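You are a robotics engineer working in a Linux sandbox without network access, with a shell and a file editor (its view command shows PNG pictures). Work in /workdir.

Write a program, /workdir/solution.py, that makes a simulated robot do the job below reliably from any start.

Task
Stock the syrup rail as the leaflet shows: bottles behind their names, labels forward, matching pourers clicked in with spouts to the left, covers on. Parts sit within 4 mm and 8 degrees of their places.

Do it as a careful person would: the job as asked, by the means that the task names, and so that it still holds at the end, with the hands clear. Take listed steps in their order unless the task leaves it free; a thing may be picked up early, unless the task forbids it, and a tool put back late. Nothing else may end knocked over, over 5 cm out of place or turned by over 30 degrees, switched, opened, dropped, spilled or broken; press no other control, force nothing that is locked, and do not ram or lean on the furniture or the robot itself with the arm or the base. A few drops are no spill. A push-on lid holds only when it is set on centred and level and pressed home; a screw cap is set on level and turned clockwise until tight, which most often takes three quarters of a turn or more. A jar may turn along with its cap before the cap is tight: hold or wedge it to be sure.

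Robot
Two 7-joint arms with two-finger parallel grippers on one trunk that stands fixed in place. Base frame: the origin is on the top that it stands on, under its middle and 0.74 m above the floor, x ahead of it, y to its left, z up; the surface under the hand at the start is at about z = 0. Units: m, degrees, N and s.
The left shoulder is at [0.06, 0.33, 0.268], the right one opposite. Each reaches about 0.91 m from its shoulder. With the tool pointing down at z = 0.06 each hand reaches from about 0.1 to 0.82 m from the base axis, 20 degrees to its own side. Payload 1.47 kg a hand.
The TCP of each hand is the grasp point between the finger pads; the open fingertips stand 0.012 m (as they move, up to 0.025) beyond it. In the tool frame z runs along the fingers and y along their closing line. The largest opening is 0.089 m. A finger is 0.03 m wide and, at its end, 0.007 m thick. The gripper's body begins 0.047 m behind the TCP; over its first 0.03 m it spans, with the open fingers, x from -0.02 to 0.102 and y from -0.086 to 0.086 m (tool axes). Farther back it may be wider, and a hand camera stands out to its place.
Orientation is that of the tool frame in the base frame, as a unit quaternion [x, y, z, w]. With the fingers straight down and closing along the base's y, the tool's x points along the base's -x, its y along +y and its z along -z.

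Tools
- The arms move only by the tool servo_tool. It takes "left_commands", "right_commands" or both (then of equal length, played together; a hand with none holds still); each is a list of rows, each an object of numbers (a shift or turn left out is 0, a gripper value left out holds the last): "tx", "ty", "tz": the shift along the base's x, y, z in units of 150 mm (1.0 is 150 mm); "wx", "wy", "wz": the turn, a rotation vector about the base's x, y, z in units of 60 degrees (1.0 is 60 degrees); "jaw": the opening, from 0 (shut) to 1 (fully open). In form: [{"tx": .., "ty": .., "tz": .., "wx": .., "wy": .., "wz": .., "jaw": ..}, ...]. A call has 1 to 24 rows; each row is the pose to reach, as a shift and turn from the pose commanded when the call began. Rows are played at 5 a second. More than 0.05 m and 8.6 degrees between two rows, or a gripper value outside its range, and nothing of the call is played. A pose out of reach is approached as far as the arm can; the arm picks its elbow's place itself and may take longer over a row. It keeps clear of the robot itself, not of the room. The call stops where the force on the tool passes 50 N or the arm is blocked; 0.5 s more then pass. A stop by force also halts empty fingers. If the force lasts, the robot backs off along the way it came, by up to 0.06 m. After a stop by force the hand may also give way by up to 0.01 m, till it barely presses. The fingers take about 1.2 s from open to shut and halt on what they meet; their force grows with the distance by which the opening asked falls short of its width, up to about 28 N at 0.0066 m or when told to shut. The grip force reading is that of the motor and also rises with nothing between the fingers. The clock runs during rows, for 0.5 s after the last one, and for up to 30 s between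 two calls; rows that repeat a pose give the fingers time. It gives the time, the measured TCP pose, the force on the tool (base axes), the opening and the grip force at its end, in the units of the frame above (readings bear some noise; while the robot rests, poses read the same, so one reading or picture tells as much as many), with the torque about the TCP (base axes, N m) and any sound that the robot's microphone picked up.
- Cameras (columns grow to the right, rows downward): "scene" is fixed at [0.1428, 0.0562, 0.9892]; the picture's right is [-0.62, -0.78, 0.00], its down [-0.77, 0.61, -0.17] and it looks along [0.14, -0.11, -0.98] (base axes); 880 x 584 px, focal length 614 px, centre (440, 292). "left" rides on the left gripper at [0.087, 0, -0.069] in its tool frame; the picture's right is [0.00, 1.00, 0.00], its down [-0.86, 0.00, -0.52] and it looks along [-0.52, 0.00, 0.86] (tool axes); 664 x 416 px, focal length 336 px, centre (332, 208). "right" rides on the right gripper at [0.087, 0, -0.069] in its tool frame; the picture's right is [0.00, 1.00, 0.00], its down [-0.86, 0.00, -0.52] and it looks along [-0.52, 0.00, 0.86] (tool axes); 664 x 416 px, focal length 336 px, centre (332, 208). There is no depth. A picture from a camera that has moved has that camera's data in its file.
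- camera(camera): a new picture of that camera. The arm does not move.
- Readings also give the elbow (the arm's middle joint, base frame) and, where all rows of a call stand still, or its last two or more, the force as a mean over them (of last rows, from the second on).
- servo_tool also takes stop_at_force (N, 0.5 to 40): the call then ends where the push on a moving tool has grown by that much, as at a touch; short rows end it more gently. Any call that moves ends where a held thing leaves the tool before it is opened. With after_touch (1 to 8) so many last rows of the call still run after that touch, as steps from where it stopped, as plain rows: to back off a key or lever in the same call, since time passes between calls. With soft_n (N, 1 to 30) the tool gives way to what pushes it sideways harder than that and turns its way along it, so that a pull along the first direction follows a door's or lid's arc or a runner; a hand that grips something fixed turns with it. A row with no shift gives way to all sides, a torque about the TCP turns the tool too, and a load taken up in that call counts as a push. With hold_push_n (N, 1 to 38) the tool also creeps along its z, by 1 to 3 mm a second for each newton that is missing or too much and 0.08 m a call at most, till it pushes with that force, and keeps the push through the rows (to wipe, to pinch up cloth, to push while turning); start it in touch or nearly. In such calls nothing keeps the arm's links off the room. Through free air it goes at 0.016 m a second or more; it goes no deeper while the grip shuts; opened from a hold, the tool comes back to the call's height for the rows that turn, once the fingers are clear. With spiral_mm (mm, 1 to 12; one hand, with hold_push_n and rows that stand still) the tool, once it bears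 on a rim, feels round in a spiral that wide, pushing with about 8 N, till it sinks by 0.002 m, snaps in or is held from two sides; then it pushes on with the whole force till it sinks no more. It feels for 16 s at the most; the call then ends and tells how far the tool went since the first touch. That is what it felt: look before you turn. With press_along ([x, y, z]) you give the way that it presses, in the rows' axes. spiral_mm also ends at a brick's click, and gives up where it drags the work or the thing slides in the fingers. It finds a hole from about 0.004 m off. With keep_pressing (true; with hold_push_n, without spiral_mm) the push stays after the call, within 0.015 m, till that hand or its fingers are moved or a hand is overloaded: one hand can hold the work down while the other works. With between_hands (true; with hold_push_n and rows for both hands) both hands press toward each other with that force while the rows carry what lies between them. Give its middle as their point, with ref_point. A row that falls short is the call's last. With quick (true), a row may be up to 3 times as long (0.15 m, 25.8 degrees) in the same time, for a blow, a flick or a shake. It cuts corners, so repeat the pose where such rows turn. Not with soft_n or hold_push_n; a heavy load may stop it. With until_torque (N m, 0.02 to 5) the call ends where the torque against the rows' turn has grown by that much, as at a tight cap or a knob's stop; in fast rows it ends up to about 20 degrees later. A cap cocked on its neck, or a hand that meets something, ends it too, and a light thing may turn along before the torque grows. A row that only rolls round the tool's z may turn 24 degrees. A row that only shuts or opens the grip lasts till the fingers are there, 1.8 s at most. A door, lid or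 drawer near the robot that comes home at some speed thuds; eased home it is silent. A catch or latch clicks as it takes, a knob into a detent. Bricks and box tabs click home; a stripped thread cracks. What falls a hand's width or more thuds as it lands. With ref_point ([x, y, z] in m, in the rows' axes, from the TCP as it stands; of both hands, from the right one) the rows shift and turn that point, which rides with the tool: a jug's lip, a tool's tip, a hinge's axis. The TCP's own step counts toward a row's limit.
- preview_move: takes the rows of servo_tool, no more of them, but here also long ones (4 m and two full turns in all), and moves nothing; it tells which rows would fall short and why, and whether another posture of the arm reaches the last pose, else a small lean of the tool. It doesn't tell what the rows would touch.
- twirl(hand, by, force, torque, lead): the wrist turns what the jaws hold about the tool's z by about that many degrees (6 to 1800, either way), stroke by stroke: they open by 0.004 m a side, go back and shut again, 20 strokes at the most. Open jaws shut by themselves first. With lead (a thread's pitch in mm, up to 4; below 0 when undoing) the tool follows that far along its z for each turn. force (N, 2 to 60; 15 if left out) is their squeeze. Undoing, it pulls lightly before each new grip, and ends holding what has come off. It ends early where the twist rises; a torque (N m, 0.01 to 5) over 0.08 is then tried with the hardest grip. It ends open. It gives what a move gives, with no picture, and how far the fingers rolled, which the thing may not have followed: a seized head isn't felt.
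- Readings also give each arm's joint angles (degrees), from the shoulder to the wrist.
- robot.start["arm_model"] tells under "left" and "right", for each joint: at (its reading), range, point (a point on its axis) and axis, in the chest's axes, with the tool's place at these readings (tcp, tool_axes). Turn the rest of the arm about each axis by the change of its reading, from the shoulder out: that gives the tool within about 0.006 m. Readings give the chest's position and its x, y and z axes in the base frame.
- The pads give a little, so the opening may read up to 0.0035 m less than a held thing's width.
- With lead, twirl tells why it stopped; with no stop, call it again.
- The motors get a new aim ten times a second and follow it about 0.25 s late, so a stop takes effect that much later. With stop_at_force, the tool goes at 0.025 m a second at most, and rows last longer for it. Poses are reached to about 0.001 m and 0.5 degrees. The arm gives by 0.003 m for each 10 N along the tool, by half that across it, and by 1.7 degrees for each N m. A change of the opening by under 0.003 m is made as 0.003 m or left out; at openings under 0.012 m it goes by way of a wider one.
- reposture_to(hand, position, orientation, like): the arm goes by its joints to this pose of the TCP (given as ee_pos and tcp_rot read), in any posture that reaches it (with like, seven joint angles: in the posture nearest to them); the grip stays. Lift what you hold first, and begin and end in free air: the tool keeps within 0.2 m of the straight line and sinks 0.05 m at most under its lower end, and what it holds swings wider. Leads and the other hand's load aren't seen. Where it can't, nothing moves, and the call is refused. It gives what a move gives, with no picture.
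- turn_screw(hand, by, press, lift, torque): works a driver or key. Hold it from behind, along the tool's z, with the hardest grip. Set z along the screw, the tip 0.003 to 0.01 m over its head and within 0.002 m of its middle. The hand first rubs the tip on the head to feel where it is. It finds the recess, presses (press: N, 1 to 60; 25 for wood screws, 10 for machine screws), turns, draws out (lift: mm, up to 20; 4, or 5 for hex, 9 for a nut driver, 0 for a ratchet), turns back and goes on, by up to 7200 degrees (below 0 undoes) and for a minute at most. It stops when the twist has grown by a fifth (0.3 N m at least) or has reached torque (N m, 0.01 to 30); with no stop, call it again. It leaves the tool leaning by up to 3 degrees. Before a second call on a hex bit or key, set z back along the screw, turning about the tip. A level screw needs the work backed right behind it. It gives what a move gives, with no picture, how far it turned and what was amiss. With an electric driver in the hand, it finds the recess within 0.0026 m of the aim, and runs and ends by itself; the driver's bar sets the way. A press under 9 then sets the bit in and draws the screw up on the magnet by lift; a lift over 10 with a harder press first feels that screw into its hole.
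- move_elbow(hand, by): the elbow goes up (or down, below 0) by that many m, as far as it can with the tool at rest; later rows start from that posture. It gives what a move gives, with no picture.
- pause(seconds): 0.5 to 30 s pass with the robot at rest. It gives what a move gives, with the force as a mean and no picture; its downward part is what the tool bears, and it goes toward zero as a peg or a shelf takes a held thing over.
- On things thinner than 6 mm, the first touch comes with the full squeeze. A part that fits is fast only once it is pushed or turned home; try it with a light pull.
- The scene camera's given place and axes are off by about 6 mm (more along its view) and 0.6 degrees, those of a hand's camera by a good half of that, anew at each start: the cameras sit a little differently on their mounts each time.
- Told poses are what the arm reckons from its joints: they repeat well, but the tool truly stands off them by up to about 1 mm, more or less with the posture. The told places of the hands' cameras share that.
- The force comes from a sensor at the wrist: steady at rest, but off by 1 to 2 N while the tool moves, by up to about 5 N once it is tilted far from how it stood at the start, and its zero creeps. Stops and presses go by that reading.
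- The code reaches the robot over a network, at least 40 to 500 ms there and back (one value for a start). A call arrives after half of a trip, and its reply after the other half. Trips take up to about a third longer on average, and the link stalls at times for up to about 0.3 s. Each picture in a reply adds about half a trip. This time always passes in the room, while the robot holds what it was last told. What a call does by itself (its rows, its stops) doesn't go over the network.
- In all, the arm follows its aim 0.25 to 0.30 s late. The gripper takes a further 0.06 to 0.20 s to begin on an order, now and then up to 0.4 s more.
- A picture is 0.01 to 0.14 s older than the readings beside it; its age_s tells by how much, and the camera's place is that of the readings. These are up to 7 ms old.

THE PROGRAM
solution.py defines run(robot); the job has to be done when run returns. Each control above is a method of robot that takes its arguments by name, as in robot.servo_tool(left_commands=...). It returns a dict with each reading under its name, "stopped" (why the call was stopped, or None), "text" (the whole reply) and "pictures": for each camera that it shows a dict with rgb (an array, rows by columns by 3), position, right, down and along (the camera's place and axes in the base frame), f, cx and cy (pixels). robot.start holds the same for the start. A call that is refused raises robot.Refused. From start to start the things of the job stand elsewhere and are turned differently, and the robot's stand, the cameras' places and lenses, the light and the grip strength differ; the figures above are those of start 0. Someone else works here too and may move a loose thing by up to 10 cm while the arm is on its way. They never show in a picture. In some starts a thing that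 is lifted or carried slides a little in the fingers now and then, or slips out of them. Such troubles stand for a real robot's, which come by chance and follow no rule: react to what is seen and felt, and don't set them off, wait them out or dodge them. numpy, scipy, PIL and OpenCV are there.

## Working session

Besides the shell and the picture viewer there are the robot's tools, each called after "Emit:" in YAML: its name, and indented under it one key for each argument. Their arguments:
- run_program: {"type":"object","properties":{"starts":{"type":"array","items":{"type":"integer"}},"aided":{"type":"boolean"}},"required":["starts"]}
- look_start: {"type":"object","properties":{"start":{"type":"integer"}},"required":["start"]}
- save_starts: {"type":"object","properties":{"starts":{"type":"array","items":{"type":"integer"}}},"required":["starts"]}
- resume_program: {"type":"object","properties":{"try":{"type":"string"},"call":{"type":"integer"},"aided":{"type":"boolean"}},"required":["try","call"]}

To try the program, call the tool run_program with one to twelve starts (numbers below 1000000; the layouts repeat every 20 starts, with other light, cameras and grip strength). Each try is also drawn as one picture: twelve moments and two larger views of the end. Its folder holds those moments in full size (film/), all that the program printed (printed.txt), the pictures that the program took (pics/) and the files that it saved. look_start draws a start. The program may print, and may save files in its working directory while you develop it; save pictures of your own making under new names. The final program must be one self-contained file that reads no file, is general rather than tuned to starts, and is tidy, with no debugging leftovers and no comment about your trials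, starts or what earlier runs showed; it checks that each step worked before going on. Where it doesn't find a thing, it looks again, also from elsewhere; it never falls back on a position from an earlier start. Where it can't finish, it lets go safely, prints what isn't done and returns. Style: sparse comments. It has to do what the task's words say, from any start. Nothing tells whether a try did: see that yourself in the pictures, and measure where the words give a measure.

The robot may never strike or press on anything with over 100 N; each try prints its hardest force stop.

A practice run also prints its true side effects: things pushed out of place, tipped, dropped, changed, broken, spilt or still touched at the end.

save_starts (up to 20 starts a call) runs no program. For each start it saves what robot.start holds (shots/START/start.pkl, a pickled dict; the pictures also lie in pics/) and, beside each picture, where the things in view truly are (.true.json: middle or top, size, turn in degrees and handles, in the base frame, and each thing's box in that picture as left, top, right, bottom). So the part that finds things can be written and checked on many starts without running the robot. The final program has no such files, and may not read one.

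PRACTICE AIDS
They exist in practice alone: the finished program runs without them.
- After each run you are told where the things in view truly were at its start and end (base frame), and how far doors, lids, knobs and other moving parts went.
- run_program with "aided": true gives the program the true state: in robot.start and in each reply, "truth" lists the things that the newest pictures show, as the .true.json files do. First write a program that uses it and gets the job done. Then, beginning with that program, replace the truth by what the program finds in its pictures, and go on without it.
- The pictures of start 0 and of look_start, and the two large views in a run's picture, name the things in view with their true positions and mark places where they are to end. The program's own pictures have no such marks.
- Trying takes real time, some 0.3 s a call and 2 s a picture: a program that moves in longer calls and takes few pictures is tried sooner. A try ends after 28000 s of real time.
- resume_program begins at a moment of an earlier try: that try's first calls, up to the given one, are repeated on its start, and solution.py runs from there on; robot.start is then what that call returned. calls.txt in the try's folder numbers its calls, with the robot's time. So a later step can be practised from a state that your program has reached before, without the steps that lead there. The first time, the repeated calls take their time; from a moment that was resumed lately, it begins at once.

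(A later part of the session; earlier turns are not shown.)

```bash
cd /workdir && cat src/j1.py | head -520
```

```text
TRIES = 4
OVERVIEWS = [(0.38, -0.06, 0.39, 0), (0.34, -0.1, 0.37, -90), (0.42, 0.08, 0.39, -20), (0.26, -0.06, 0.39, 190)]


class Thing:
    def __init__(self, shape, syrup, foot):
        self.shape, self.syrup, self.foot = shape, syrup, foot
        self.views = []

    def posts(self):
        return [(*self.foot[:2], radius, self.foot[2] + top) for radius, top in self.shape.bulk]

    def replaces(self, other):
        if self.syrup and (self.shape, self.syrup) == (other.shape, other.syrup):
            return True
        return np.linalg.norm(self.foot - other.foot) < 0.022


class Job:
    def __init__(self, robot):
        self.robot, self.arm = robot, Arm(robot)
        self.mount, self.rail, self.slots = np.zeros(6), None, None
        self.things, self.placed, self.block = [], {}, []
        self.doubted, self.blocked, self.upset, self.last_seen = [], [], set(), None
        self.target, self.held, self.origin = None, None, None

    def look(self):
        return View(self.robot.camera(camera='left')['pictures']['left'], self.mount)

    def remember(self, thing):
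        self.things = [other for other in self.things if not thing.replaces(other)] + [thing]

    def posts(self, without=None):
        posts = TRUNK + [post for thing in self.things if thing not in (without, self.held) for post in thing.posts()]
        if self.rail:
            posts += [(*self.rail.at(back, left)[:2], 0.014, RAIL_TOP)
                      for back in (-0.021, 0.021) for left in np.linspace(-0.136, 0.136, 14)]
            # The leaflet leans back behind the rail.
            posts += [(*self.rail.at(10 + back, 0)[:2], 10, top)
                      for back, top in ((0.125, 0.05), (0.145, 0.1), (0.165, 0.17), (0.19, 0.27))]
        return np.array(posts)

    def way(self, pose, start=None, margin=MARGIN):
        """The stops on a clear way to a pose: straight, or else over everything."""
        start = self.arm.pose if start is None else start
        if clearance(np.linspace(start, pose, 24), self.posts()) > margin:
            return [pose]
        return [raised(start), raised(pose), pose]

    def travel(self, pose):
        for stop in self.way(pose):
            self.arm.move(stop)

    def was_blocked(self, pose):
        """How often the fingers met something when they went down like this."""
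        return sum(apart(pose[:2], other[:2]) < 0.012 and abs(wrap(2 * (pose[3] - other[3]))) < 50 for other in self.blocked)

    def descend(self, height):
        if self.arm.lower(height, 5) and self.arm.position[2] > height + 0.003:
            self.blocked.append(self.arm.pose)
            raise Setback('the fingers met something on the way down')

    def choose(self, position, wish, gripped=None, depth=0.0, aside=0.0, leans=LEANS):
        """A pose at a position, headed near a wish, with room and reach for the hand down to a depth."""
        posts, options, refused = self.posts(gripped), [], []
        for turn in np.arange(-180, 180, 5):
            pose = posed(position + aside * unit(wish + turn), wish + turn, leans)
            if pose is not None and raised(pose)[2] > TRAVEL - 0.003:
                low = shifted(pose, -depth * UP)
                room = clearance(np.vstack([np.linspace(low, pose, 3), np.linspace(pose, raised(pose), 5)]), posts)
                if room > -0.003:
                    cost = abs(turn) + 2 * pose[4] + 15000 * max(MARGIN - room, 0) + 300 * self.was_blocked(pose)
                    options.append((cost, pose, low))
        for _, pose, low in sorted(options, key=lambda option: option[0]):
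            if all(abs(pose[3] - heading) > 14 for heading in refused):
                if self.arm.reaches(self.way(pose) + [low]):
                    DEV.say('    choose', pose, 'wish', round(wrap(wish)), 'room', round(clearance(np.linspace(low, pose, 3), posts) * 1e3), refused) if depth or refused else 0  #DEV
                    return pose
                refused.append(pose[3])
        raise Setback('the hand has no room or reach')

    def look_from(self, position, heading):
        """A view from a position, or from as near to it as the arm gets; None if it has no way there."""
        for pull in np.arange(0, 0.35, 0.02):
            pose = posed(position - pull * unit(outward(position)), heading, [0])
            if pose is not None:
                if clearance(pose[None], self.posts()) < MARGIN or not self.arm.reaches(self.way(pose)):
                    break
                self.travel(pose)
                return self.look()
        return None

    def overviews(self):
        views = (self.look_from(np.array(pose[:3]), pose[3]) for pose in OVERVIEWS)
        return (view for view in views if view)

    def survey(self, view, shape):
        """The loose things of a shape in a view, the likeliest first."""
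        found, posts = [], np.array(TRUNK + [post for thing in self.placed.values() for post in thing.posts()])
        for syrup in [s for s in SYRUPS if (shape.name, s) not in self.placed] if shape.tint else [None]:
            hits = [(fit, Thing(shape, syrup, foot)) for fit, foot in search(view, shape, self.rail.middle, syrup)
                    if fit > shape.least_fit and not hidden(foot + 0.03 * UP, view.position, posts)
                    and all(apart(foot, place) > 0.01 for place in self.doubted)]
            found += hits[:1 if syrup else 4]
        for _, thing in found:
            self.remember(thing)
        DEV.survey(found, self)  #DEV
        return [thing for _, thing in found]

    def prepare(self):
        """Clear the right arm away, find the rail, calibrate the camera on it and read its names."""
        for heading in (self.arm.pose[3], -60):
            self.arm.move(np.array([0.4, 0.12, 0.39, heading, 0, 0]))
        self.arm.jaws(OPENING)
        park_right_arm(self.robot)
        for overview in self.overviews():
            rail, fit = find_rail(overview)
            DEV.say('rail', rail.middle, rail.turn, fit)  #DEV
            if fit > 0.6:
                break
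        else:
            raise Setback('the rail was not found')
        views = [overview]
        for back, left, height, heading in ((0, 0.08, 0.28, 0), (0, -0.06, 0.28, -90), (-0.07, 0, 0.3, 190)):
            views.append(self.look_from(np.r_[rail.at(back, left)[:2], height], rail.turn + heading))
        views = [view for view in views if view]
        self.mount, self.rail = calibrate(views, rail)
        self.last_seen = self.rail.middle
        DEV.calibrated(self, views)  #DEV
        self.slots = self.rail.names(views[-1])
        for left in (0.05, -0.05):
            if not self.slots:
                view = self.look_from(self.rail.at(-0.09, left) + 0.22 * UP, self.rail.turn + 200)
                self.slots = view and self.rail.names(view)
        if not self.slots:
            raise Setback('the names on the rail could not be read')
        for shape in (BOTTLE, POURER, COVER):
            self.survey(overview, shape)
        self.block = [(*thing.foot[:2], 0.03, 0.034) for thing in self.things if thing.shape is POURER]

    def find(self, shape, syrup):
        """Look for a loose thing round where it was last seen, then over the whole board; stand it up if it lies."""
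        def wanted(things):
            return [thing for thing in things if thing.shape is shape and thing.syrup in (syrup, None)
                    and thing not in self.placed.values()]

        for _ in range(2 * TRIES):
            known, studied = [thing.foot for thing in wanted(self.things)] or [self.last_seen], []
            near = np.r_[np.mean(known, axis=0)[:2], 0.31]
            nearby = (self.look_from(near + 0.03 * unit(heading), heading)
                      for heading in outward(near) + np.array([-45, 50, 135, -130]))
            for view in filter(None, chain(nearby, self.overviews())):
                found = wanted(self.survey(view, shape))
                if found:
                    return found[0]
                lie = shape.name in self.upset and self.find_fallen(view, shape, syrup, studied)
                if lie:
                    self.right(FALLEN[shape.name], lie)
                    break
            else:
                break
        self.last_seen, self.doubted = near, []
        self.things = [thing for thing in self.things if not wanted([thing])]
        self.upset.add(shape.name)
        raise Setback(f'the {shape.name} was not found standing')

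    def find_fallen(self, view, shape, syrup, studied):
        """How a fallen thing in a view lies, or None; places in the list are not studied again."""
        fallen, syrup = FALLEN[shape.name], syrup if shape.tint else None
        lies = search_fallen(view, fallen, self.rail.middle, self.posts(), syrup)
        DEV.say('  fallen?', [(round(lie.fit, 2), lie.hub[:2]) for lie in lies if lie.fit > .3])  #DEV
        for lie in sorted(lies, key=lambda lie: -lie.fit):
            if lie.fit > (0.35 if shape.tint else 0.5) and all(apart(lie.hub, hub) > 0.02 for hub in studied):
                studied.append(lie.hub)
                views = self.close_views(lie.hub)
                if len(views) > 1 and locate(views, shape, np.r_[lie.hub[:2], 0], 0.02, (0, 0.012, 0.016))[1] < 0.6:
                    lie = locate_fallen(views, fallen, lie.hub)
                    DEV.lie(shape, syrup, lie, views)  #DEV
                    if lie.fit > 0.32 and all(coloured(view, lie.hub[None], syrup) for view in views):
                        return lie
        return None

    def close_views(self, hub):
        """Two views of a place near the ground, with nothing in the way."""
        posts, views = self.posts(), []
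        headings = sorted(outward(hub) + np.arange(-150, 151, 25), key=lambda heading: abs(heading - self.arm.pose[3]))
        for height, aside, heading in product((0.11, 0.17, 0.24), (0, 0.04), headings):
            pose = posed(np.r_[hub[:2], height] + aside * unit(heading), heading)
            if len(views) < 2 and pose is not None and clearance(np.linspace(pose, raised(pose), 5), posts) > MARGIN:
                eye = pose[:3] + tool_axes(pose) @ CAMERA
                if (all(apart(eye, view.position) > 0.1 for view in views)
                        and not hidden(hub, eye, posts + [0, 0, 0.008, 0.008]) and self.arm.reaches(self.way(pose))):
                    self.travel(pose)
                    views.append(self.look())
        return views

    def bench(self):
        """The place in front of the rail with most room for the hand to swing."""
        def room(spot):
            poses = np.array([[*spot[:2], 0.035, self.rail.turn + heading, lean, 0]
                              for heading, lean in ((-80, LEAST_LEAN), (-80, 0), (-110, MOST_LEAN))])
            return min(clearance(poses, posts, FULL_OPENING), 0.035)

        posts = np.vstack([self.posts(), *self.block])
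        return max((self.rail.at(back, left) for left in (0, 0.04, -0.04, 0.08, -0.08) for back in (-0.14, -0.12)), key=room)

    def stance(self, hub, heading, lean, opening, posts):
        """The pose that has a hub between the pads, and a cost for its lack of room; None if there is none."""
        pose = posed(hub - 0.006 * slanted(heading, 180 - lean), heading, [lean])
        if pose is None:
            return None
        centres = hand_centres(pose[None], opening)[0]
        lift = max(0.004 - (centres[:, 2] - HAND[:, 3] - self.rail.ground(centres)).min(), 0)
        pose = shifted(pose, lift * UP)
        room = clearance(np.linspace(pose, at_height(pose, HOVER), 7), posts, opening)
        # Leaning far in the arm's own plane takes the wrist through its straight posture, where it may flip.
        straight = max(lean - 35, 0) * max(40 - abs(pose[3] - outward(pose) + 5), 0) / 8
        cost = abs(lean) + straight + 8000 * lift + 15000 * max(0.007 - room, 0) + 500 * self.was_blocked(pose)
        return (cost, pose) if lift < 0.007 and room > -0.003 else None

    def handlings(self, fallen, lie):
        """Ways to take a fallen thing to the bench, as (grip, rest, opening); those that raise it most come first.

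        Leaning the hand raises it. What can't be raised is laid down along the rail, where it can be.
        """
        posts, bench, options = np.vstack([self.posts(), *self.block]), self.bench(), []
        for skew, side, lean, tilt in product(fallen.skews, (1, -1), range(LEAST_LEAN, MOST_LEAN + 1, 5),
                                              {0, fallen.tilts[0], lie.tilt}):
            end, offset = lean + side * (lie.tilt - tilt), skew + 90 * (1 - side)
            opening = fallen.girth + 0.018 + 0.022 * abs(np.sin(np.radians(skew)))
            grip = (LEAST_LEAN <= end <= MOST_LEAN and (skew == 0 or tilt == lie.tilt)
                    and self.stance(lie.hub, lie.azimuth + offset, lean, opening, posts))
            sink = np.array(fallen.profile) - [0, fallen.hub]
            hub = np.r_[bench[:2], BOARD_TOP + (sink @ [np.sin(np.radians(tilt)), -np.cos(np.radians(tilt))]).max()]
            for turn in (0, 30, -30, 60, -60) if grip else ():
                rest = self.stance(hub, self.rail.turn - 80 + turn + offset, end, opening, posts)
                if rest:
                    cost = grip[0] + rest[0] + abs(skew) + abs(turn) + 2 * tilt + 150 * (tilt == lie.tilt)
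                    options.append((cost, grip[1], rest[1], opening))
        return [option[1:] for option in sorted(options, key=lambda option: option[0])]

    def right(self, fallen, lie):
        """Take a fallen thing one step toward standing."""
        arm = self.arm
        for grip, rest, opening in self.handlings(fallen, lie)[:60]:
            hovers = np.array([at_height(grip, HOVER), at_height(rest, HOVER)])
            margin = min(clearance(hovers, self.posts()) - 0.004, 0.025)
            there = self.way(hovers[0])
            across = [hovers[0], *self.way(hovers[1], hovers[0], margin), shifted(rest, 0.015 * UP)]
            if arm.reaches(there + [grip] + across + [rest]):
                break
        else:
            raise Setback('the hand has no room or reach for what has fallen')
        DEV.say('  right', grip, rest, round(opening, 3), len(there), len(across))  #DEV
        self.last_seen = lie.hub
        arm.jaws(opening)
        for stop in there + [at_height(grip, 0.09)]:
            arm.move(stop)
        self.descend(grip[2])
        arm.jaws(0)
        width = arm.width
        DEV.say('    gripped', width, arm.position)  #DEV
        try:
            for stop in across:
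                if min(width, arm.width) < fallen.girth - 0.012:
                    raise Setback('what has fallen is not in the fingers')
                arm.move(stop, step=0.025)
        finally:
            self.last_seen = arm.position
            if arm.width > 0.002:
                arm.lower(rest[2] - 0.006, 5)
            DEV.say('    rested', arm.width, arm.position)  #DEV
            arm.jaws(max(opening, min(width + 0.016, FULL_OPENING)))
            arm.move(at_height(arm.pose, HOVER), step=0.02)
            arm.jaws(OPENING)
        arm.withdraw()

    def observe(self, thing, heading, aside=0.0):
        """Take one more view of a thing from just above it, and correct its place."""
        shape, first = thing.shape, not thing.views
        self.travel(self.choose(thing.foot + (shape.bulk[-1][1] + 0.04) * UP, heading, aside=aside))
        thing.views.append(self.look())
        reach, depths = (0.01, (-0.012, -0.006, 0, 0.006)) if first else (0.003, (-0.003, 0, 0.003))
        foot, _ = locate(thing.views, shape, thing.foot, reach, depths)
        DEV.located('observe', thing, foot, likeness(thing.views[-1:], shape, foot), self)  #DEV
        if likeness(thing.views[-1:], shape, foot) < shape.least_fit - (0 if first else 0.14):
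            self.doubted.append(thing.foot)
            raise Setback(f'the {shape.name} is not where it was expected')
        thing.foot = foot

    def inspect(self, thing):
        """Two fresh views of a thing that stands in the rail."""
        thing.views = []
        for heading in sorted(self.rail.turn + np.array([-205, -125]), key=lambda h: abs(h - self.arm.pose[3])):
            self.observe(thing, heading, aside=0.02)

    def label(self, bottle):
        """The bearing of a bottle's label, looking from more sides till an end of it shows."""
        for side in (1, -1, 1):
            angle, ends = label_bearing(bottle.views, bottle.foot)
            if ends and len(bottle.views) > 1:
                break
            self.observe(bottle, angle + side * (-45 if wrap(angle - outward(bottle.foot)) > 0 else 45))
        return label_bearing(bottle.views, bottle.foot)[0]

    def label_error(self, bottle):
        return DEV.angle('label', bottle, wrap(self.rail.turn + 180 - self.label(bottle)))  #DEV
        return wrap(self.rail.turn + 180 - self.label(bottle))

    def bottle_error(self, pourer):
        """The label's error, as the views of the pourer on that bottle show it."""
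        angle, ends = label_bearing(pourer.views, np.r_[pourer.foot[:2], BOTTLE.seat])
        DEV.angle(f'label{ends}', self.placed['bottle', pourer.syrup], wrap(self.rail.turn + 180 - angle))  #DEV
        return wrap(self.rail.turn + 180 - angle) if ends else 0.0

    def spout_error(self, pourer):
        return DEV.angle('spout', pourer, wrap(self.rail.turn + 90 - spout_bearing(pourer.views, pourer.foot)[0]))  #DEV
        return wrap(self.rail.turn + 90 - spout_bearing(pourer.views, pourer.foot)[0])

    def grip(self, thing, wish):
        arm, shape = self.arm, thing.shape
        depth = shape.bulk[-1][1] + 0.03 - shape.pinch
        self.travel(self.choose(thing.foot + (shape.pinch + depth) * UP, wish, thing, depth))
        self.descend(thing.foot[2] + shape.pinch)
        foot, fit = locate([self.look()], shape, thing.foot, 0.005, free_height=False)
        DEV.located('around', thing, foot, fit, self)  #DEV
        if fit < 0.3 or apart(foot, thing.foot) > 0.004:
            raise Setback(f'the {shape.name} is not between the fingers')
        arm.jaws(0)
        if abs(arm.width - shape.width) > 0.004:
            raise Setback(f'the fingers did not close on the {shape.name}')

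    def check_grip(self):
        if abs(self.arm.width - self.held.shape.width) > 0.005:
            raise Setback(f'the {self.held.shape.name} slipped out of the fingers')

    def release(self, thing):
        self.arm.jaws(OPENING)
        self.held = None
        self.arm.move(raised(self.arm.pose, thing.foot[2] + thing.shape.bulk[-1][1] + 0.03), step=0.02)

    def lane(self, goal):
        """A low way for a held bottle, as its foot's height and the corners.

        Should it slip, its fall is short, but long enough to clear the fingers, which would drag it over.
        """
        posts, start = self.posts(), self.arm.position
        corners = [self.rail.at(back, left) for back in (-0.15, -0.12, -0.095, -0.078, -0.069, -0.04)
                   for left in np.arange(-0.28, 0.2, 0.02)]
        gate = goal - max((goal - self.rail.middle) @ self.rail.back + 0.076, 0) * self.rail.back
        for height, end in ((BOARD_TOP + 0.035, gate), (RAIL_TOP + 0.025, goal)):
            if start[2] < height + BOTTLE.pinch + 0.02:
                way = route(start, end, corners, BOTTLE.bulk[0][0], posts[posts[:, 3] > height - 0.008])
                if way:
                    return height, way
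        return 0.18, [goal[:2]]

    def low_stops(self, goal):
        """Stops that take a small thing just over the other loose ones to the free board in front of its place."""
        posts, start = self.posts(), raised(self.arm.pose, self.held.shape.bulk[-1][1] + 0.028 + self.held.shape.pinch)
        lefts = (np.array([start[:3], goal]) - self.rail.middle) @ self.rail.left
        least = min(clearance(start[None], posts) - 0.002, MARGIN)
        for back, twist in product((-0.12, -0.14, -0.16), (start[3] - outward(start), 0, -30, 30)):
            corners = [self.rail.at(back, left) for left in np.clip(lefts, -0.19, 0.19)]
            stops = [start] + [np.r_[corner[:2], start[2], outward(corner) + twist, start[4:]] for corner in corners]
            poses = np.vstack([np.linspace(a, b, 12) for a, b in zip(stops, stops[1:] + [raised(stops[-1])])])
            if clearance(poses, posts) > least and self.arm.reaches(stops):
                return stops
        return []

    def carry(self, pose):
        """Take what the hand holds to a pose: a bottle between the others, and all else over them."""
        arm, shape = self.arm, self.held.shape
        if shape is not BOTTLE and arm.pose[2] < 0.15 < pose[2]:
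            for stop in self.low_stops(pose[:3]):
                DEV.say('    low', stop)  #DEV
                arm.move(stop, step=0.025)
                self.check_grip()
        height, way = self.lane(pose[:3]) if shape is BOTTLE else (0.24, [pose[:2]])
        DEV.say('    route', np.array(way).ravel(), height)  #DEV
        height += shape.pinch
        over, twist = raised(pose, height), arm.pose[3] - outward(arm.pose)
        stops = [raised(arm.pose, height)]
        stops += [np.r_[corner, height, outward(corner) + twist, over[4:]] for corner in way]
        for stop in stops + [np.r_[way[-1], height, over[3:]], np.r_[way[-1], over[2:]], over, pose]:
            arm.move(stop, step=0.025)
            self.check_grip()

    def aim(self, syrup):
        """Line the held thing up over its place; gives the pads' height when it is home."""
        arm, shape, view = self.arm, self.held.shape, self.look()
        foot, fit = locate_held(view, shape, arm.position, arm.pose[3])
        DEV.located('held', self.held, foot, fit, self); DEV.inhand(self, foot)  #DEV
        if fit < 0.3:
            raise Setback(f'the {shape.name} is not straight in the fingers')
        if shape is BOTTLE:
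            empty = [self.slots[s] for s in SYRUPS if s != syrup and (shape.name, s) not in self.placed]
            rail = refit_rail([view], self.rail, empty, (3, 2))
            place, fit = rail.hole(self.slots[syrup]), rail.fit(view, empty)
        else:
            base = self.base(shape, syrup)
            place, fit = locate([view], base.shape, base.foot, 0.003, free_height=False)
        DEV.say('    target', (place - self.place(shape, syrup))[:2] * 1e3, round(fit, 2), 'shift', (place - foot)[:2] * 1e3)  #DEV
        if fit < 0.25:
            raise Setback(f'the place for the {shape.name} is not where it was expected')
        home = shape.seat + arm.position[2] - foot[2]
        arm.move(shifted(arm.pose, np.r_[(place - foot)[:2], 0]), step=0.005)
        return home

    def base(self, shape, syrup):
        return self.placed[BOTTLE.name if shape is POURER else POURER.name, syrup]

    def place(self, shape, syrup):
        spot = self.rail.hole(self.slots[syrup]) if shape is BOTTLE else self.base(shape, syrup).foot
        return np.r_[spot[:2], shape.seat]

    def set_down(self, syrup):
        """Lower the held thing into its place, feeling for the opening if it lands on the rim."""
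        arm, shape = self.arm, self.held.shape
        above = arm.pose[2]
        for feel in (False, False, True):
            home = self.aim(syrup)
            touched = arm.lower(home - 0.008, 5)
            DEV.say('    down', touched, round((arm.position[2] - home) * 1e3, 1), arm.push, arm.width)  #DEV
            self.check_grip()
            if feel and arm.position[2] > home + 0.006:
                arm.read(self.robot.servo_tool(left_commands=[{}] * 3, hold_push_n=8, spiral_mm=4,
                                               press_along=[0, 0, -1]), resync=True)
                arm.lower(home - 0.008, 3)
            if touched and arm.position[2] < home + 0.006:
                return
            arm.move(at_height(arm.pose, above), step=0.02)
        raise Setback(f'the {shape.name} did not go into its place')

    def transfer(self, thing, syrup):
        shape, place, self.target = thing.shape, self.place(thing.shape, syrup), thing
        self.observe(thing, self.arm.pose[3])
        if shape is BOTTLE:
            turn = self.label_error(thing)
        else:
            self.observe(thing, outward(thing.foot) + (40 if self.arm.pose[3] < outward(thing.foot) else -40))
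            turn = self.spout_error(thing) if shape is POURER else outward(place) - outward(thing.foot)
        # Share the turn between the two ends of the wrist's range.
        self.grip(thing, outward(thing.foot) - wrap(turn - outward(place) + outward(thing.foot)) / 2)
        self.held, self.origin = thing, self.arm.pose
        above = np.r_[place[:2], shape.entry + shape.pinch + 0.025]
        pose = self.choose(above, self.origin[3] + turn, thing if shape is BOTTLE else self.base(shape, syrup),
                           above[2] - shape.seat - shape.pinch, leans=self.origin[4:5])
        self.arm.move(shifted(self.arm.pose, 0.025 * UP), step=0.0125)
        self.carry(pose)
        self.set_down(syrup)
        thing.foot, self.target = place, None
        self.release(thing)

    def covered(self, place):
        """Whether a cover shows at a place; being clear, it may do so from one side only."""
        for heading in (-125, -60, -205):
            self.travel(self.choose(place + 0.095 * UP, self.rail.turn + heading, aside=0.02))
            fit = locate([self.look()], SEATED_COVER, place, 0.002, free_height=False)[1]
            DEV.say('    covered', round(fit, 2))  #DEV
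            if fit > 0.45:
                return True
        return False

    def arrived(self, shape, syrup):
        """Whether a thing is seen to sit in its place."""
        place = self.place(shape, syrup)
        thing = Thing(shape, syrup, place)
        if shape is COVER:
            seen = self.covered(place)
        else:
            try:
                self.inspect(thing)
                seen = np.linalg.norm(thing.foot - place) < 0.0045
            except Setback:
                seen = False
        if seen:
            self.remember(thing)
            self.placed[shape.name, syrup] = thing
        return seen

    def bring(self, shape, syrup):
        if self.origin is not None and self.arrived(shape, syrup):
            return
        self.transfer(self.find(shape, syrup), syrup)
        if not self.arrived(shape, syrup):
            raise Setback(f'the {shape.name} does not sit in its place')

    def turn(self, thing, error, tolerance):
        """Turn a thing where it stands till its error is within a tolerance."""
        if len(thing.views) < 2:
            self.inspect(thing)
        for _ in range(TRIES):
            by = error(thing)
            if abs(by) <= tolerance:
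                return
            thing.views = []
            self.grip(thing, outward(thing.foot) + np.clip(-60, -140 - min(by, 0), 140 - max(by, 0)))
            self.arm.move(shifted(self.arm.pose, np.zeros(3), by))
            self.release(thing)
            self.inspect(thing)
        raise Setback(f'the {thing.shape.name} did not turn to its bearing')

    def click(self, pourer):
        arm = self.arm
        self.turn(pourer, lambda thing: self.spout_error(thing) - self.bottle_error(thing), 3)
        pourer.views = []
        self.grip(pourer, self.rail.turn - 90)
        unloaded = arm.push
        clicked = arm.press(42)
        if not clicked:
            # A pourer that is fast lifts its bottle.
            arm.move(shifted(arm.pose, 0.006 * UP), step=0.003)
            clicked = unloaded - arm.weigh() > 2
            arm.lower(arm.pose[2] - 0.01, 5)
        self.release(pourer)
        if not clicked:
            raise Setback('the pourer did not click in')
```

```bash
cd /workdir && sed -n 520,600p src/j1.py; cat src/v3.py; cat src/x_fall.py; cat src/dev.py
```

```text
            raise Setback('the pourer did not click in')

    def stand_up(self):
        """Hold a pourer that hangs by its spout upright, low over a free part of the board."""
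        arm, spot = self.arm, self.bench()
        arm.move(raised(arm.pose, 0.29), step=0.02)
        for height in (0.29, 0.11):
            arm.move(np.r_[spot[:2], height, outward(spot), 0, 0], step=0.02)
        foot, fit = locate([self.look()], POURER, arm.position - POURER.pinch * UP, 0.012,
                           np.arange(-0.036, -0.008, 0.006), free_height=False)
        sway = -np.degrees(np.arctan2((foot - arm.position) @ unit(arm.pose[3] + 90), 0.025))
        DEV.located('hanging', self.held, foot, fit, self); DEV.say('    sway', sway)  #DEV
        if fit > 0.35:
            arm.move(np.r_[arm.pose[:5], sway])
        DEV.shot(self.held)  #DEV

    def recover(self):
        """Set down what the hand still holds, open it and rise."""
        arm, thing = self.arm, self.held
        for _ in range(2):
            with suppress(Setback):
                if thing and abs(arm.width - thing.shape.width) < 0.005:
                    self.carry(shifted(self.origin, 0.025 * UP))
                elif thing and thing.shape is POURER and arm.width > 0.002:
                    self.stand_up()
                break
        if thing:
            if arm.width > 0.002:
                arm.lower(BOARD_TOP + 0.02, 5)
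            self.upset.add(thing.shape.name)
        if self.target:
            self.last_seen = arm.position if thing else self.target.foot
            self.things.remove(self.target)
        arm.jaws(OPENING)
        self.target = self.held = None
        with suppress(self.robot.Refused):
            arm.withdraw()

    def retry(self, step, *arguments):
        for _ in range(2 * TRIES):
            try:
                return step(*arguments)
            except (Setback, self.robot.Refused) as setback:
                reason = str(setback)
                DEV.say('SETBACK', reason, 'width', self.arm.width, self.arm.pose); held = self.held; DEV.shot(held)  #DEV
                self.recover()
                DEV.shot(held)  #DEV
        raise Setback(reason)

    def stock(self, shape, syrup):
        DEV.step(self, shape, syrup)  #DEV
        self.doubted, self.origin = [], None
        self.retry(self.bring, shape, syrup)
        thing = self.placed[shape.name, syrup]
        if shape is BOTTLE:
            self.retry(self.turn, thing, self.label_error, 3)
        elif shape is POURER:
            self.retry(self.click, thing)
            # Once clicked in, the pourer turns its bottle along.
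            self.retry(self.turn, thing, lambda thing: (self.spout_error(thing) + self.bottle_error(thing)) / 2, 3)


def run(robot):
    job = Job(robot)
    steps = [(shape, syrup) for shape in (BOTTLE, POURER, COVER) for syrup in SYRUPS]
    try:
        job.prepare()
        while steps:
            job.stock(*steps[0])
            steps.pop(0)
        job.travel(posed(np.array([0.36, 0.3, 0.33]), -60))
    except (Setback, robot.Refused) as setback:
        with suppress(Setback, robot.Refused):
            job.recover()
        print(f'Stopped because {setback}. Not done:', ', '.join(f'{syrup} {shape.name}' for shape, syrup in steps))


# A shape that has fallen over. profile: (radius, height) corners of its turned outline; hub: the height on it
# where it is gripped; girth: its thickness there; tilts: the angles from upright at which it comes to rest;
# skews: the angles from its axis at which the hand can grip it.
Fallen = namedtuple('Fallen', 'profile hub girth tilts skews')
FALLEN = {'bottle': Fallen([(0.025, 0.002), (0.025, 0.082), (0.012, 0.106), (0.012, 0.126), (0.0139, 0.127),
                            (0.0139, 0.136)], 0.058, 0.05, [90], [0, -15, 15]),
          'pourer': Fallen([(0.0075, 0), (0.0085, 0.003), (0.0085, 0.0188), (0.0174, 0.0188), (0.0174, 0.0208),
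                            (0.0132, 0.0208), (0.0132, 0.0299), (0.003, 0.0299), (0.003, 0.0515)],
                           0.02, 0.034, [60, 98, 116], [0, -15, 15, -30, 30, -45, 45]),
          'cover': Fallen([(0.0155, 0), (0.015, 0.051), (0.012, 0.054)],
                          0.027, 0.034, [91], [0, -15, 15, -30, 30, 75, 90, 105])}
Lie = namedtuple('Lie', 'fit hub azimuth tilt')


def slanted(azimuth, tilt):
    return unit(float(azimuth)) * np.sin(np.radians(tilt)) + UP * np.cos(np.radians(tilt))


def contour(fallen, sight, axis, spacing):
    """Points, from the hub, and tangents of a turned shape's contour as seen from a direction."""
    sight = sight / np.linalg.norm(sight)
    across = np.cross(axis, sight)
    sine = np.linalg.norm(across)
    across /= sine
    facing = np.cross(across, axis)
    corners = np.array(fallen.profile) - [0, fallen.hub]
    curves = []
    for radius, height in corners:
        angles = np.linspace(0, 2 * np.pi, int(6.3 * radius / spacing), endpoint=False)[:, None]
        curves.append((height * axis + radius * (np.cos(angles) * facing + np.sin(angles) * across),
                       np.cos(angles) * across - np.sin(angles) * facing))
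    for side, (low, high) in product((-1, 1), zip(corners, corners[1:])):
        if high[1] - low[1] > spacing:
            ends = (height * axis + side * radius * across for radius, height in (low, high))
            curves.append(segment(*ends, int((high[1] - low[1]) / spacing)))
    points, tangents = joined(curves)

    discs = np.linspace(corners[:-1], corners[1:], 30).reshape(-1, 2)
    chords = np.sqrt(np.maximum((discs[:, 0] - 0.0005) ** 2 - (points @ across)[:, None] ** 2, 0))
    offsets = (points @ np.cross(sight, across))[:, None] - discs[:, 1] * sine
    shown = ~np.any(abs(offsets) < chords * max(abs(axis @ sight), 0.05) - 0.0003, axis=1)
    return points[shown], tangents[shown]


def best_lie(views, fallen, hubs, azimuths, tilts, rough=False):
    """Of some hubs, azimuths and tilts, those at which a fallen shape's contour fits best."""
    lies = []
    for azimuth, tilt in product(azimuths, tilts):
        fits = 0
        for view in views:
            points, tangents = contour(fallen, view.position - hubs.mean(axis=0), slanted(azimuth, tilt),
                                       fallen.girth / (8 if rough else 20))
            fits = fits + view.agreement(hubs[:, None] + points, tangents, soft=rough).mean(axis=-1) / len(views)
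        lies.append(Lie(float(fits.max()), hubs[np.argmax(fits)], azimuth, tilt))
    return max(lies, key=lambda lie: lie.fit)


def refine_lie(views, fallen, lie):
    hubs = np.vstack([grid(lie.hub + depth * UP, 0.002, 0.0007) for depth in (0, -0.002, 0.002)[:2 * len(views) - 1]])
    return best_lie(views, fallen, hubs, lie.azimuth + np.arange(-8, 9, 4), [lie.tilt])


def snap_lie(views, fallen, lie, window):
    axis = slanted(lie.azimuth, lie.tilt)
    contours = {view: contour(fallen, view.position - lie.hub, axis, fallen.girth / 20) for view in views}

    def curves(view, value):
        turn = Rotation.from_rotvec(np.cross(axis, slanted(*(lie[2:] + 3000 * value[3:]))))
        return value[:3] + turn.apply(contours[view][0]), turn.apply(contours[view][1])

    value = snap(views, curves, [*lie.hub, 0, 0], [window], prior=10.0)
    return Lie(lie.fit, value[:3], *(lie[2:] + 3000 * value[3:]))


def closeness(view, points, tangents):
    """The share of a curve that has a like edge right on it."""
    pixels, _, weight = view.edges(points, tangents, 3)
    misses = np.linalg.norm(pixels - view.pixels(points), axis=1)
    return float(np.mean(weight * ramp(view.agreement(points, tangents), 0, 0.4) / (1 + misses ** 4)))


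def locate_fallen(views, fallen, near):
    """How a fallen shape lies near a guess, from close views."""
    def settled(lie):
        for window in (4, 3, 2):
            lie = snap_lie(views, fallen, lie, window)
        curves = [contour(fallen, view.position - lie.hub, slanted(*lie[2:]), fallen.girth / 20) for view in views]
        return lie._replace(fit=np.mean([closeness(view, lie.hub + points, tangents)
                                         for view, (points, tangents) in zip(views, curves)]))

    hubs = np.vstack([grid(near + depth * UP, 0.016, 0.002) for depth in np.arange(-0.009, 0.02, 0.006)])
    lies = [best_lie(views, fallen, hubs, start + np.arange(0, 90, 10), [tilt], rough=True)
            for start, tilt in product(range(0, 360, 90), fallen.tilts)]
    lie = max((settled(refine_lie(views, fallen, lie)) for lie in lies), key=lambda lie: lie.fit)
    lie = max(lie, settled(lie._replace(azimuth=lie.azimuth + 180)), key=lambda lie: lie.fit)
    return lie._replace(tilt=next((tilt for tilt in fallen.tilts if abs(tilt - lie.tilt) < 9), lie.tilt))


def coloured(view, places, syrup):
    """Whether each place shows a syrup's colour or, without one, a grey that is lighter than what is round it."""
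    if syrup:
        return tinted(view, [(0.007, 0)], places, syrup) > 0.55
    inside, around = (view.sample(view.image, view.pixels(places[:, None] + radius * unit(np.arange(0.0, 360, 30))))
                      for radius in (0.009, 0.036))
    colour = np.median(inside, axis=1)
    return colour.min(axis=1) > np.maximum(0.68 * colour.max(axis=1), 1.1 * np.percentile(around.min(axis=2), 25, axis=1))


def hidden(point, eye, posts):
    line = np.linspace(point, eye, 60)[:, None]
    return bool(np.any((apart(line[..., :2], posts[:, :2]) < posts[:, 2]) & (line[..., 2] < posts[:, 3])))


def search_fallen(view, fallen, middle, posts, syrup=None):
    """The likeliest ways that a fallen shape lies round a middle."""
    lies = []
    for tile in grid(np.r_[middle[:2], (BOARD_TOP + fallen.girth) / 2], 0.3, 0.06, 0.36):
        hubs = grid(tile, 0.03, 0.003)
        hubs = hubs[view.shows(hubs, 15)]
        if len(hubs):
            hubs = hubs[coloured(view, hubs, syrup)]
        if len(hubs):
            lies.append(best_lie([view], fallen, hubs, np.arange(0, 360 if syrup else 180, 15), fallen.tilts, True))
    lies = [lie for lie in lies if not hidden(lie.hub + 0.01 * UP, view.position, posts)]
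    return [refine_lie([view], fallen, lie) for lie in sorted(lies, key=lambda lie: -lie.fit)[:6]]


def drop(job, shape, syrup, spot, height, tilt, rng):
    thing = job.find(shape, syrup)
    job.target = thing
    job.observe(thing, job.arm.pose[3]); job.observe(thing, outward(thing.foot))
    job.grip(thing, outward(thing.foot))
    job.held, job.origin = thing, job.arm.pose
    job.arm.move(shifted(job.arm.pose, 0.025 * UP), step=0.0125)
    pose = np.r_[spot[:2], height + shape.pinch, outward(spot) + rng.uniform(-60, 60), job.arm.pose[4], 0]
    for stop in job.way(pose, margin=0.05): job.arm.move(stop)
    job.arm.move(pose + [0, 0, 0, 0, tilt, 0])
    job.arm.jaws(OPENING); job.arm.jaws(0)
    DEV.say('DROPPED', shape.name, round(height, 2), round(tilt), 'call', DEV.calls)
    raise Setback('test drop')


def _run(robot):
    job = Job(robot)
    rng = np.random.default_rng(int(robot.start['pictures']['left']['rgb'].sum()))
    job.prepare()
    for syrup in SYRUPS:
        job.stock(BOTTLE, syrup)
    for shape, syrup in product((POURER, COVER), SYRUPS):
        DEV.step(job, shape, syrup)
        job.doubted, job.origin = [], None
        if shape is COVER and syrup != 'violet':
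            job.stock(shape, syrup); continue
        try:
            if shape is COVER:
                for k in range(3):
                    try:
                        drop(job, shape, syrup, job.rail.at(rng.uniform(-.14, -.12), rng.uniform(-.12, .12)), rng.uniform(0.15, 0.24), rng.choice([10, 25]), rng)
                    except Setback as s:
                        DEV.say('  ', s) if 'test' in str(s) else DEV.say('SETBACK', s, 'width'); job.recover(); DEV.shot(Thing(shape, syrup, 0))
            drop(job, shape, syrup, job.rail.at(rng.uniform(-.14, -.12), rng.uniform(-.12, .12)), rng.uniform(0.15, 0.24), rng.choice([0, 10, 25]), rng)
        except Setback as s:
            DEV.say('  ', s); job.recover(); DEV.shot(Thing(shape, syrup, 0))
        try:
            job.stock(shape, syrup)
        except Setback as s:
            DEV.say('FAILED', s)
            if shape is POURER: return
            break
    job.travel(posed(np.array([0.36, 0.3, 0.33]), -60))


import pickle, traceback, time as _time
np.set_printoptions(suppress=True, precision=3, linewidth=220)
PN = dict(honey='yellow', grenadine='red', mint='green', violet='purple')


class Dev:
    def __init__(s):
        s.out = open('log.txt', 'w'); s.log = []; s.truth = []; s.time = 0; s.bias = np.zeros(3); s.all = {}; s.job = None; s.calls = 0
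    def say(s, *a):
        print(*a, file=s.out, flush=True)
    def echo(s, tag, v):
        s.say(tag, np.array(v)[:, [0, 1, 3]].ravel() if len(v) else v); return v
    def step(s, job, shape, syrup):
        s.say('==', shape.name, syrup, s.time, 'call', s.calls)
        T = lambda t: (t.shape.name, t.syrup, t.foot)
        pickle.dump(dict(mount=job.mount, rail=(*job.rail.middle[:2], job.rail.turn), slots=job.slots, block=job.block, bias=s.bias, things=[T(t) for t in job.things if t not in job.placed.values()],
                         placed={k: T(t) for k, t in job.placed.items()}), open(f'state_{shape.name}_{syrup}.pkl', 'wb'))
    def restore(s, job, path):
        D = pickle.load(open(path, 'rb')); S = dict(bottle=BOTTLE, pourer=POURER, cover=COVER)
        job.mount, job.rail, job.slots, s.bias = D['mount'], Rail(*D['rail']), D['slots'], D['bias']
        job.things = [Thing(S[a], b, c) for a, b, c in D['things']]
        job.placed = {k: Thing(S[a], b, c) for k, (a, b, c) in D['placed'].items()}
        job.things += list(job.placed.values())
        job.last_seen, job.block = job.rail.middle, D.get('block', [])
    def wrap(s, robot):
        s.robot = robot
        class P:
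            start = robot.start; Refused = robot.Refused
            def __getattr__(p, n):
                def call(**k):
                    r = getattr(robot, n)(**k); s.calls += 1
                    s.time = r.get('time', s.time)
                    if n == 'camera':
                        s.truth = r.get('truth', [])
                        for t in s.truth: s.all[t['name']] = t
                        s.log.append(dict(tag='', what=None, side=k['camera'], pic={a: b for a, b in r['pictures'][k['camera']].items() if a != 'rgb'}, truth=s.truth, pos=s.job and s.job.arm.position, pose=s.job and s.job.arm.pose))
                    else:
                        extra = [l[:200] for l in r['text'].split('\n') if not l.startswith(('left', 'right', 'chest', 'time')) and l.strip()]
                        extra = [l for l in extra if 'as much as' not in l and 'every row' not in l and 'force on the tool ch' not in l and 'snap' not in l and not l.startswith('head ')]
                        if extra and n != 'preview_move': s.say('      !', s.calls, n, extra)
                        if 'left_joint angles' in r and (abs(r['left_joint angles'][6]) > 168 or n == 'reposture_to'): s.say('      j7', r['left_joint angles'])
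                    return r
                return call
        return P()
    def shot(s, thing=None):
        s.job.robot.camera(camera='scene')
        if thing:
            name = {'bottle': f'small {thing.syrup} bottle', 'pourer': f'{PN.get(thing.syrup)} pourer', 'cover': 'dust cover'}[thing.shape.name]
            s.say('    SHOT', s.calls, [(t['centre'], t['yaw'], t['tilt']) for t in s.truth if t['name'] == name])
    def true(s, thing, foot=None):
        name = {'bottle': f'small {thing.syrup} bottle', 'pourer': f'{PN.get(thing.syrup)} pourer', 'cover': 'dust cover'}[thing.shape.name]
        foot = thing.foot if foot is None else foot
        L = [(np.array([*t['centre'][:2], t['foot_top_z'][0]]) + s.bias, t) for t in s.truth if t['name'] == name]
        return min(L, key=lambda e: np.linalg.norm(e[0] - foot)) if L else (None, None)
    def calibrated(s, job, views):
        t = s.all.get('syrup rail')
        if t: s.bias = np.r_[job.rail.middle[:2] - t['centre'][:2], 0]
        s.say('calib', job.mount[:3] * 1e3, np.degrees(job.mount[3:]), 'bias', s.bias * 1e3, 'turn', round(job.rail.turn, 2), [round(job.rail.fit(v), 2) for v in views], s.time)
    def survey(s, found, job):
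        s.log[-1]['tag'] = s.log[-1]['tag'] or 'survey'
        o = []
        for fit, thing in found:
            f, t = s.true(thing)
            o.append(f'{thing.syrup or ""} {fit:.2f}' + (f' e{apart(f, thing.foot) * 1e3:.0f}' if t else f' {thing.foot[:2]}'))
        s.say('  survey', o)
    def located(s, tag, thing, foot, fit, job):
        s.log[-1].update(tag=tag, shape=thing.shape.name, syrup=thing.syrup, foot=foot, fit=fit)
        f, t = s.true(thing, foot)
        s.say(f'    {tag:8s} #{len(s.log)} c{s.calls} h{job.arm.pose[3]:.0f} l{job.arm.pose[4]:.0f} fit {fit:.2f}', foot * 1e3, *(('err', np.round((foot - f) * 1e3, 1), 'tilt', t['tilt']) if t else ()))
    def lie(s, shape, syrup, lie, views):
        if not lie: return s.say('    lie: views', len(views))
        name = {'bottle': f'small {syrup} bottle', 'pourer': f'{PN.get(syrup)} pourer', 'cover': 'dust cover'}[shape.name]
        for e in s.log[-2:]: e.update(tag='lie', shape=shape.name, syrup=syrup, foot=lie.hub, lie=tuple(lie))
        L = [t for t in s.truth if t['name'] == name]; t = L and min(L, key=lambda t: apart(t['centre'], lie.hub))
        mid = lie.hub + slanted(lie.azimuth, lie.tilt) * (dict(pourer=.035, cover=.027, bottle=.068)[shape.name] - FALLEN[shape.name].hub)
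        s.say(f'    lie #{len(s.log)} c{s.calls} fit {lie.fit:.2f}', lie.hub, 'az', round(wrap(lie.azimuth)), 'tilt', lie.tilt, *(('true', t['tilt'], 'err', (mid - s.bias - t['centre']) * 1e3) if t else ()))
    def inhand(s, job, foot):
        f, t = s.true(job.held, foot); a = job.arm; A = np.array([unit(a.pose[3]), unit(a.pose[3] + 90), UP]); e = a.position - job.held.shape.pinch * UP
        s.say('    slide est', A @ (foot - e) * 1e3, *(('true', A @ (f - e) * 1e3, 'tilt', t['tilt']) if t else ()))
    def angle(s, kind, thing, by):
        f, t = s.true(thing)
        s.say(f'    {kind} by {by:.1f}', *(('true', round(wrap(-90 - t['yaw']), 1), 'err', round(wrap(by + 90 + t['yaw']), 1)) if t else ()))
        return by
    def final(s):
        s.job.robot.camera(camera='scene'); T = s.truth
        s.job.robot.camera(camera='left')
        T = T + [t for t in s.truth if all(np.linalg.norm(np.array(t['centre']) - u['centre']) > .003 for u in T)]
        r = s.all.get('syrup rail')
        if not r: return
        s.say('FINAL rail', r['centre'], r['yaw'], 'time', s.time, 'calls', s.calls)
        for t in T:
            if 'bottle' in t['name'] or t['name'].endswith('pourer') or 'cover' in t['name']:
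                d = (np.array(t['centre']) - r['centre']) * 1e3
                s.say('FINAL', t['name'], round(d[0]), round(d[1]), t['foot_top_z'], 'yaw', round(wrap(t['yaw'] + 90)), 'tilt', t['tilt'])


DEV = Dev()
_run, _init = run, Job.__init__
def _init2(self, robot):
    _init(self, robot); DEV.job = self
Job.__init__ = _init2
def run(robot):
    try:
        _run(DEV.wrap(robot))
        DEV.final()
    except BaseException:
        DEV.say(traceback.format_exc()); raise
    finally:
        pickle.dump(dict(log=DEV.log, mount={'left': DEV.job.mount}, bias={'left': DEV.bias}), open('log.pkl', 'wb'))
```

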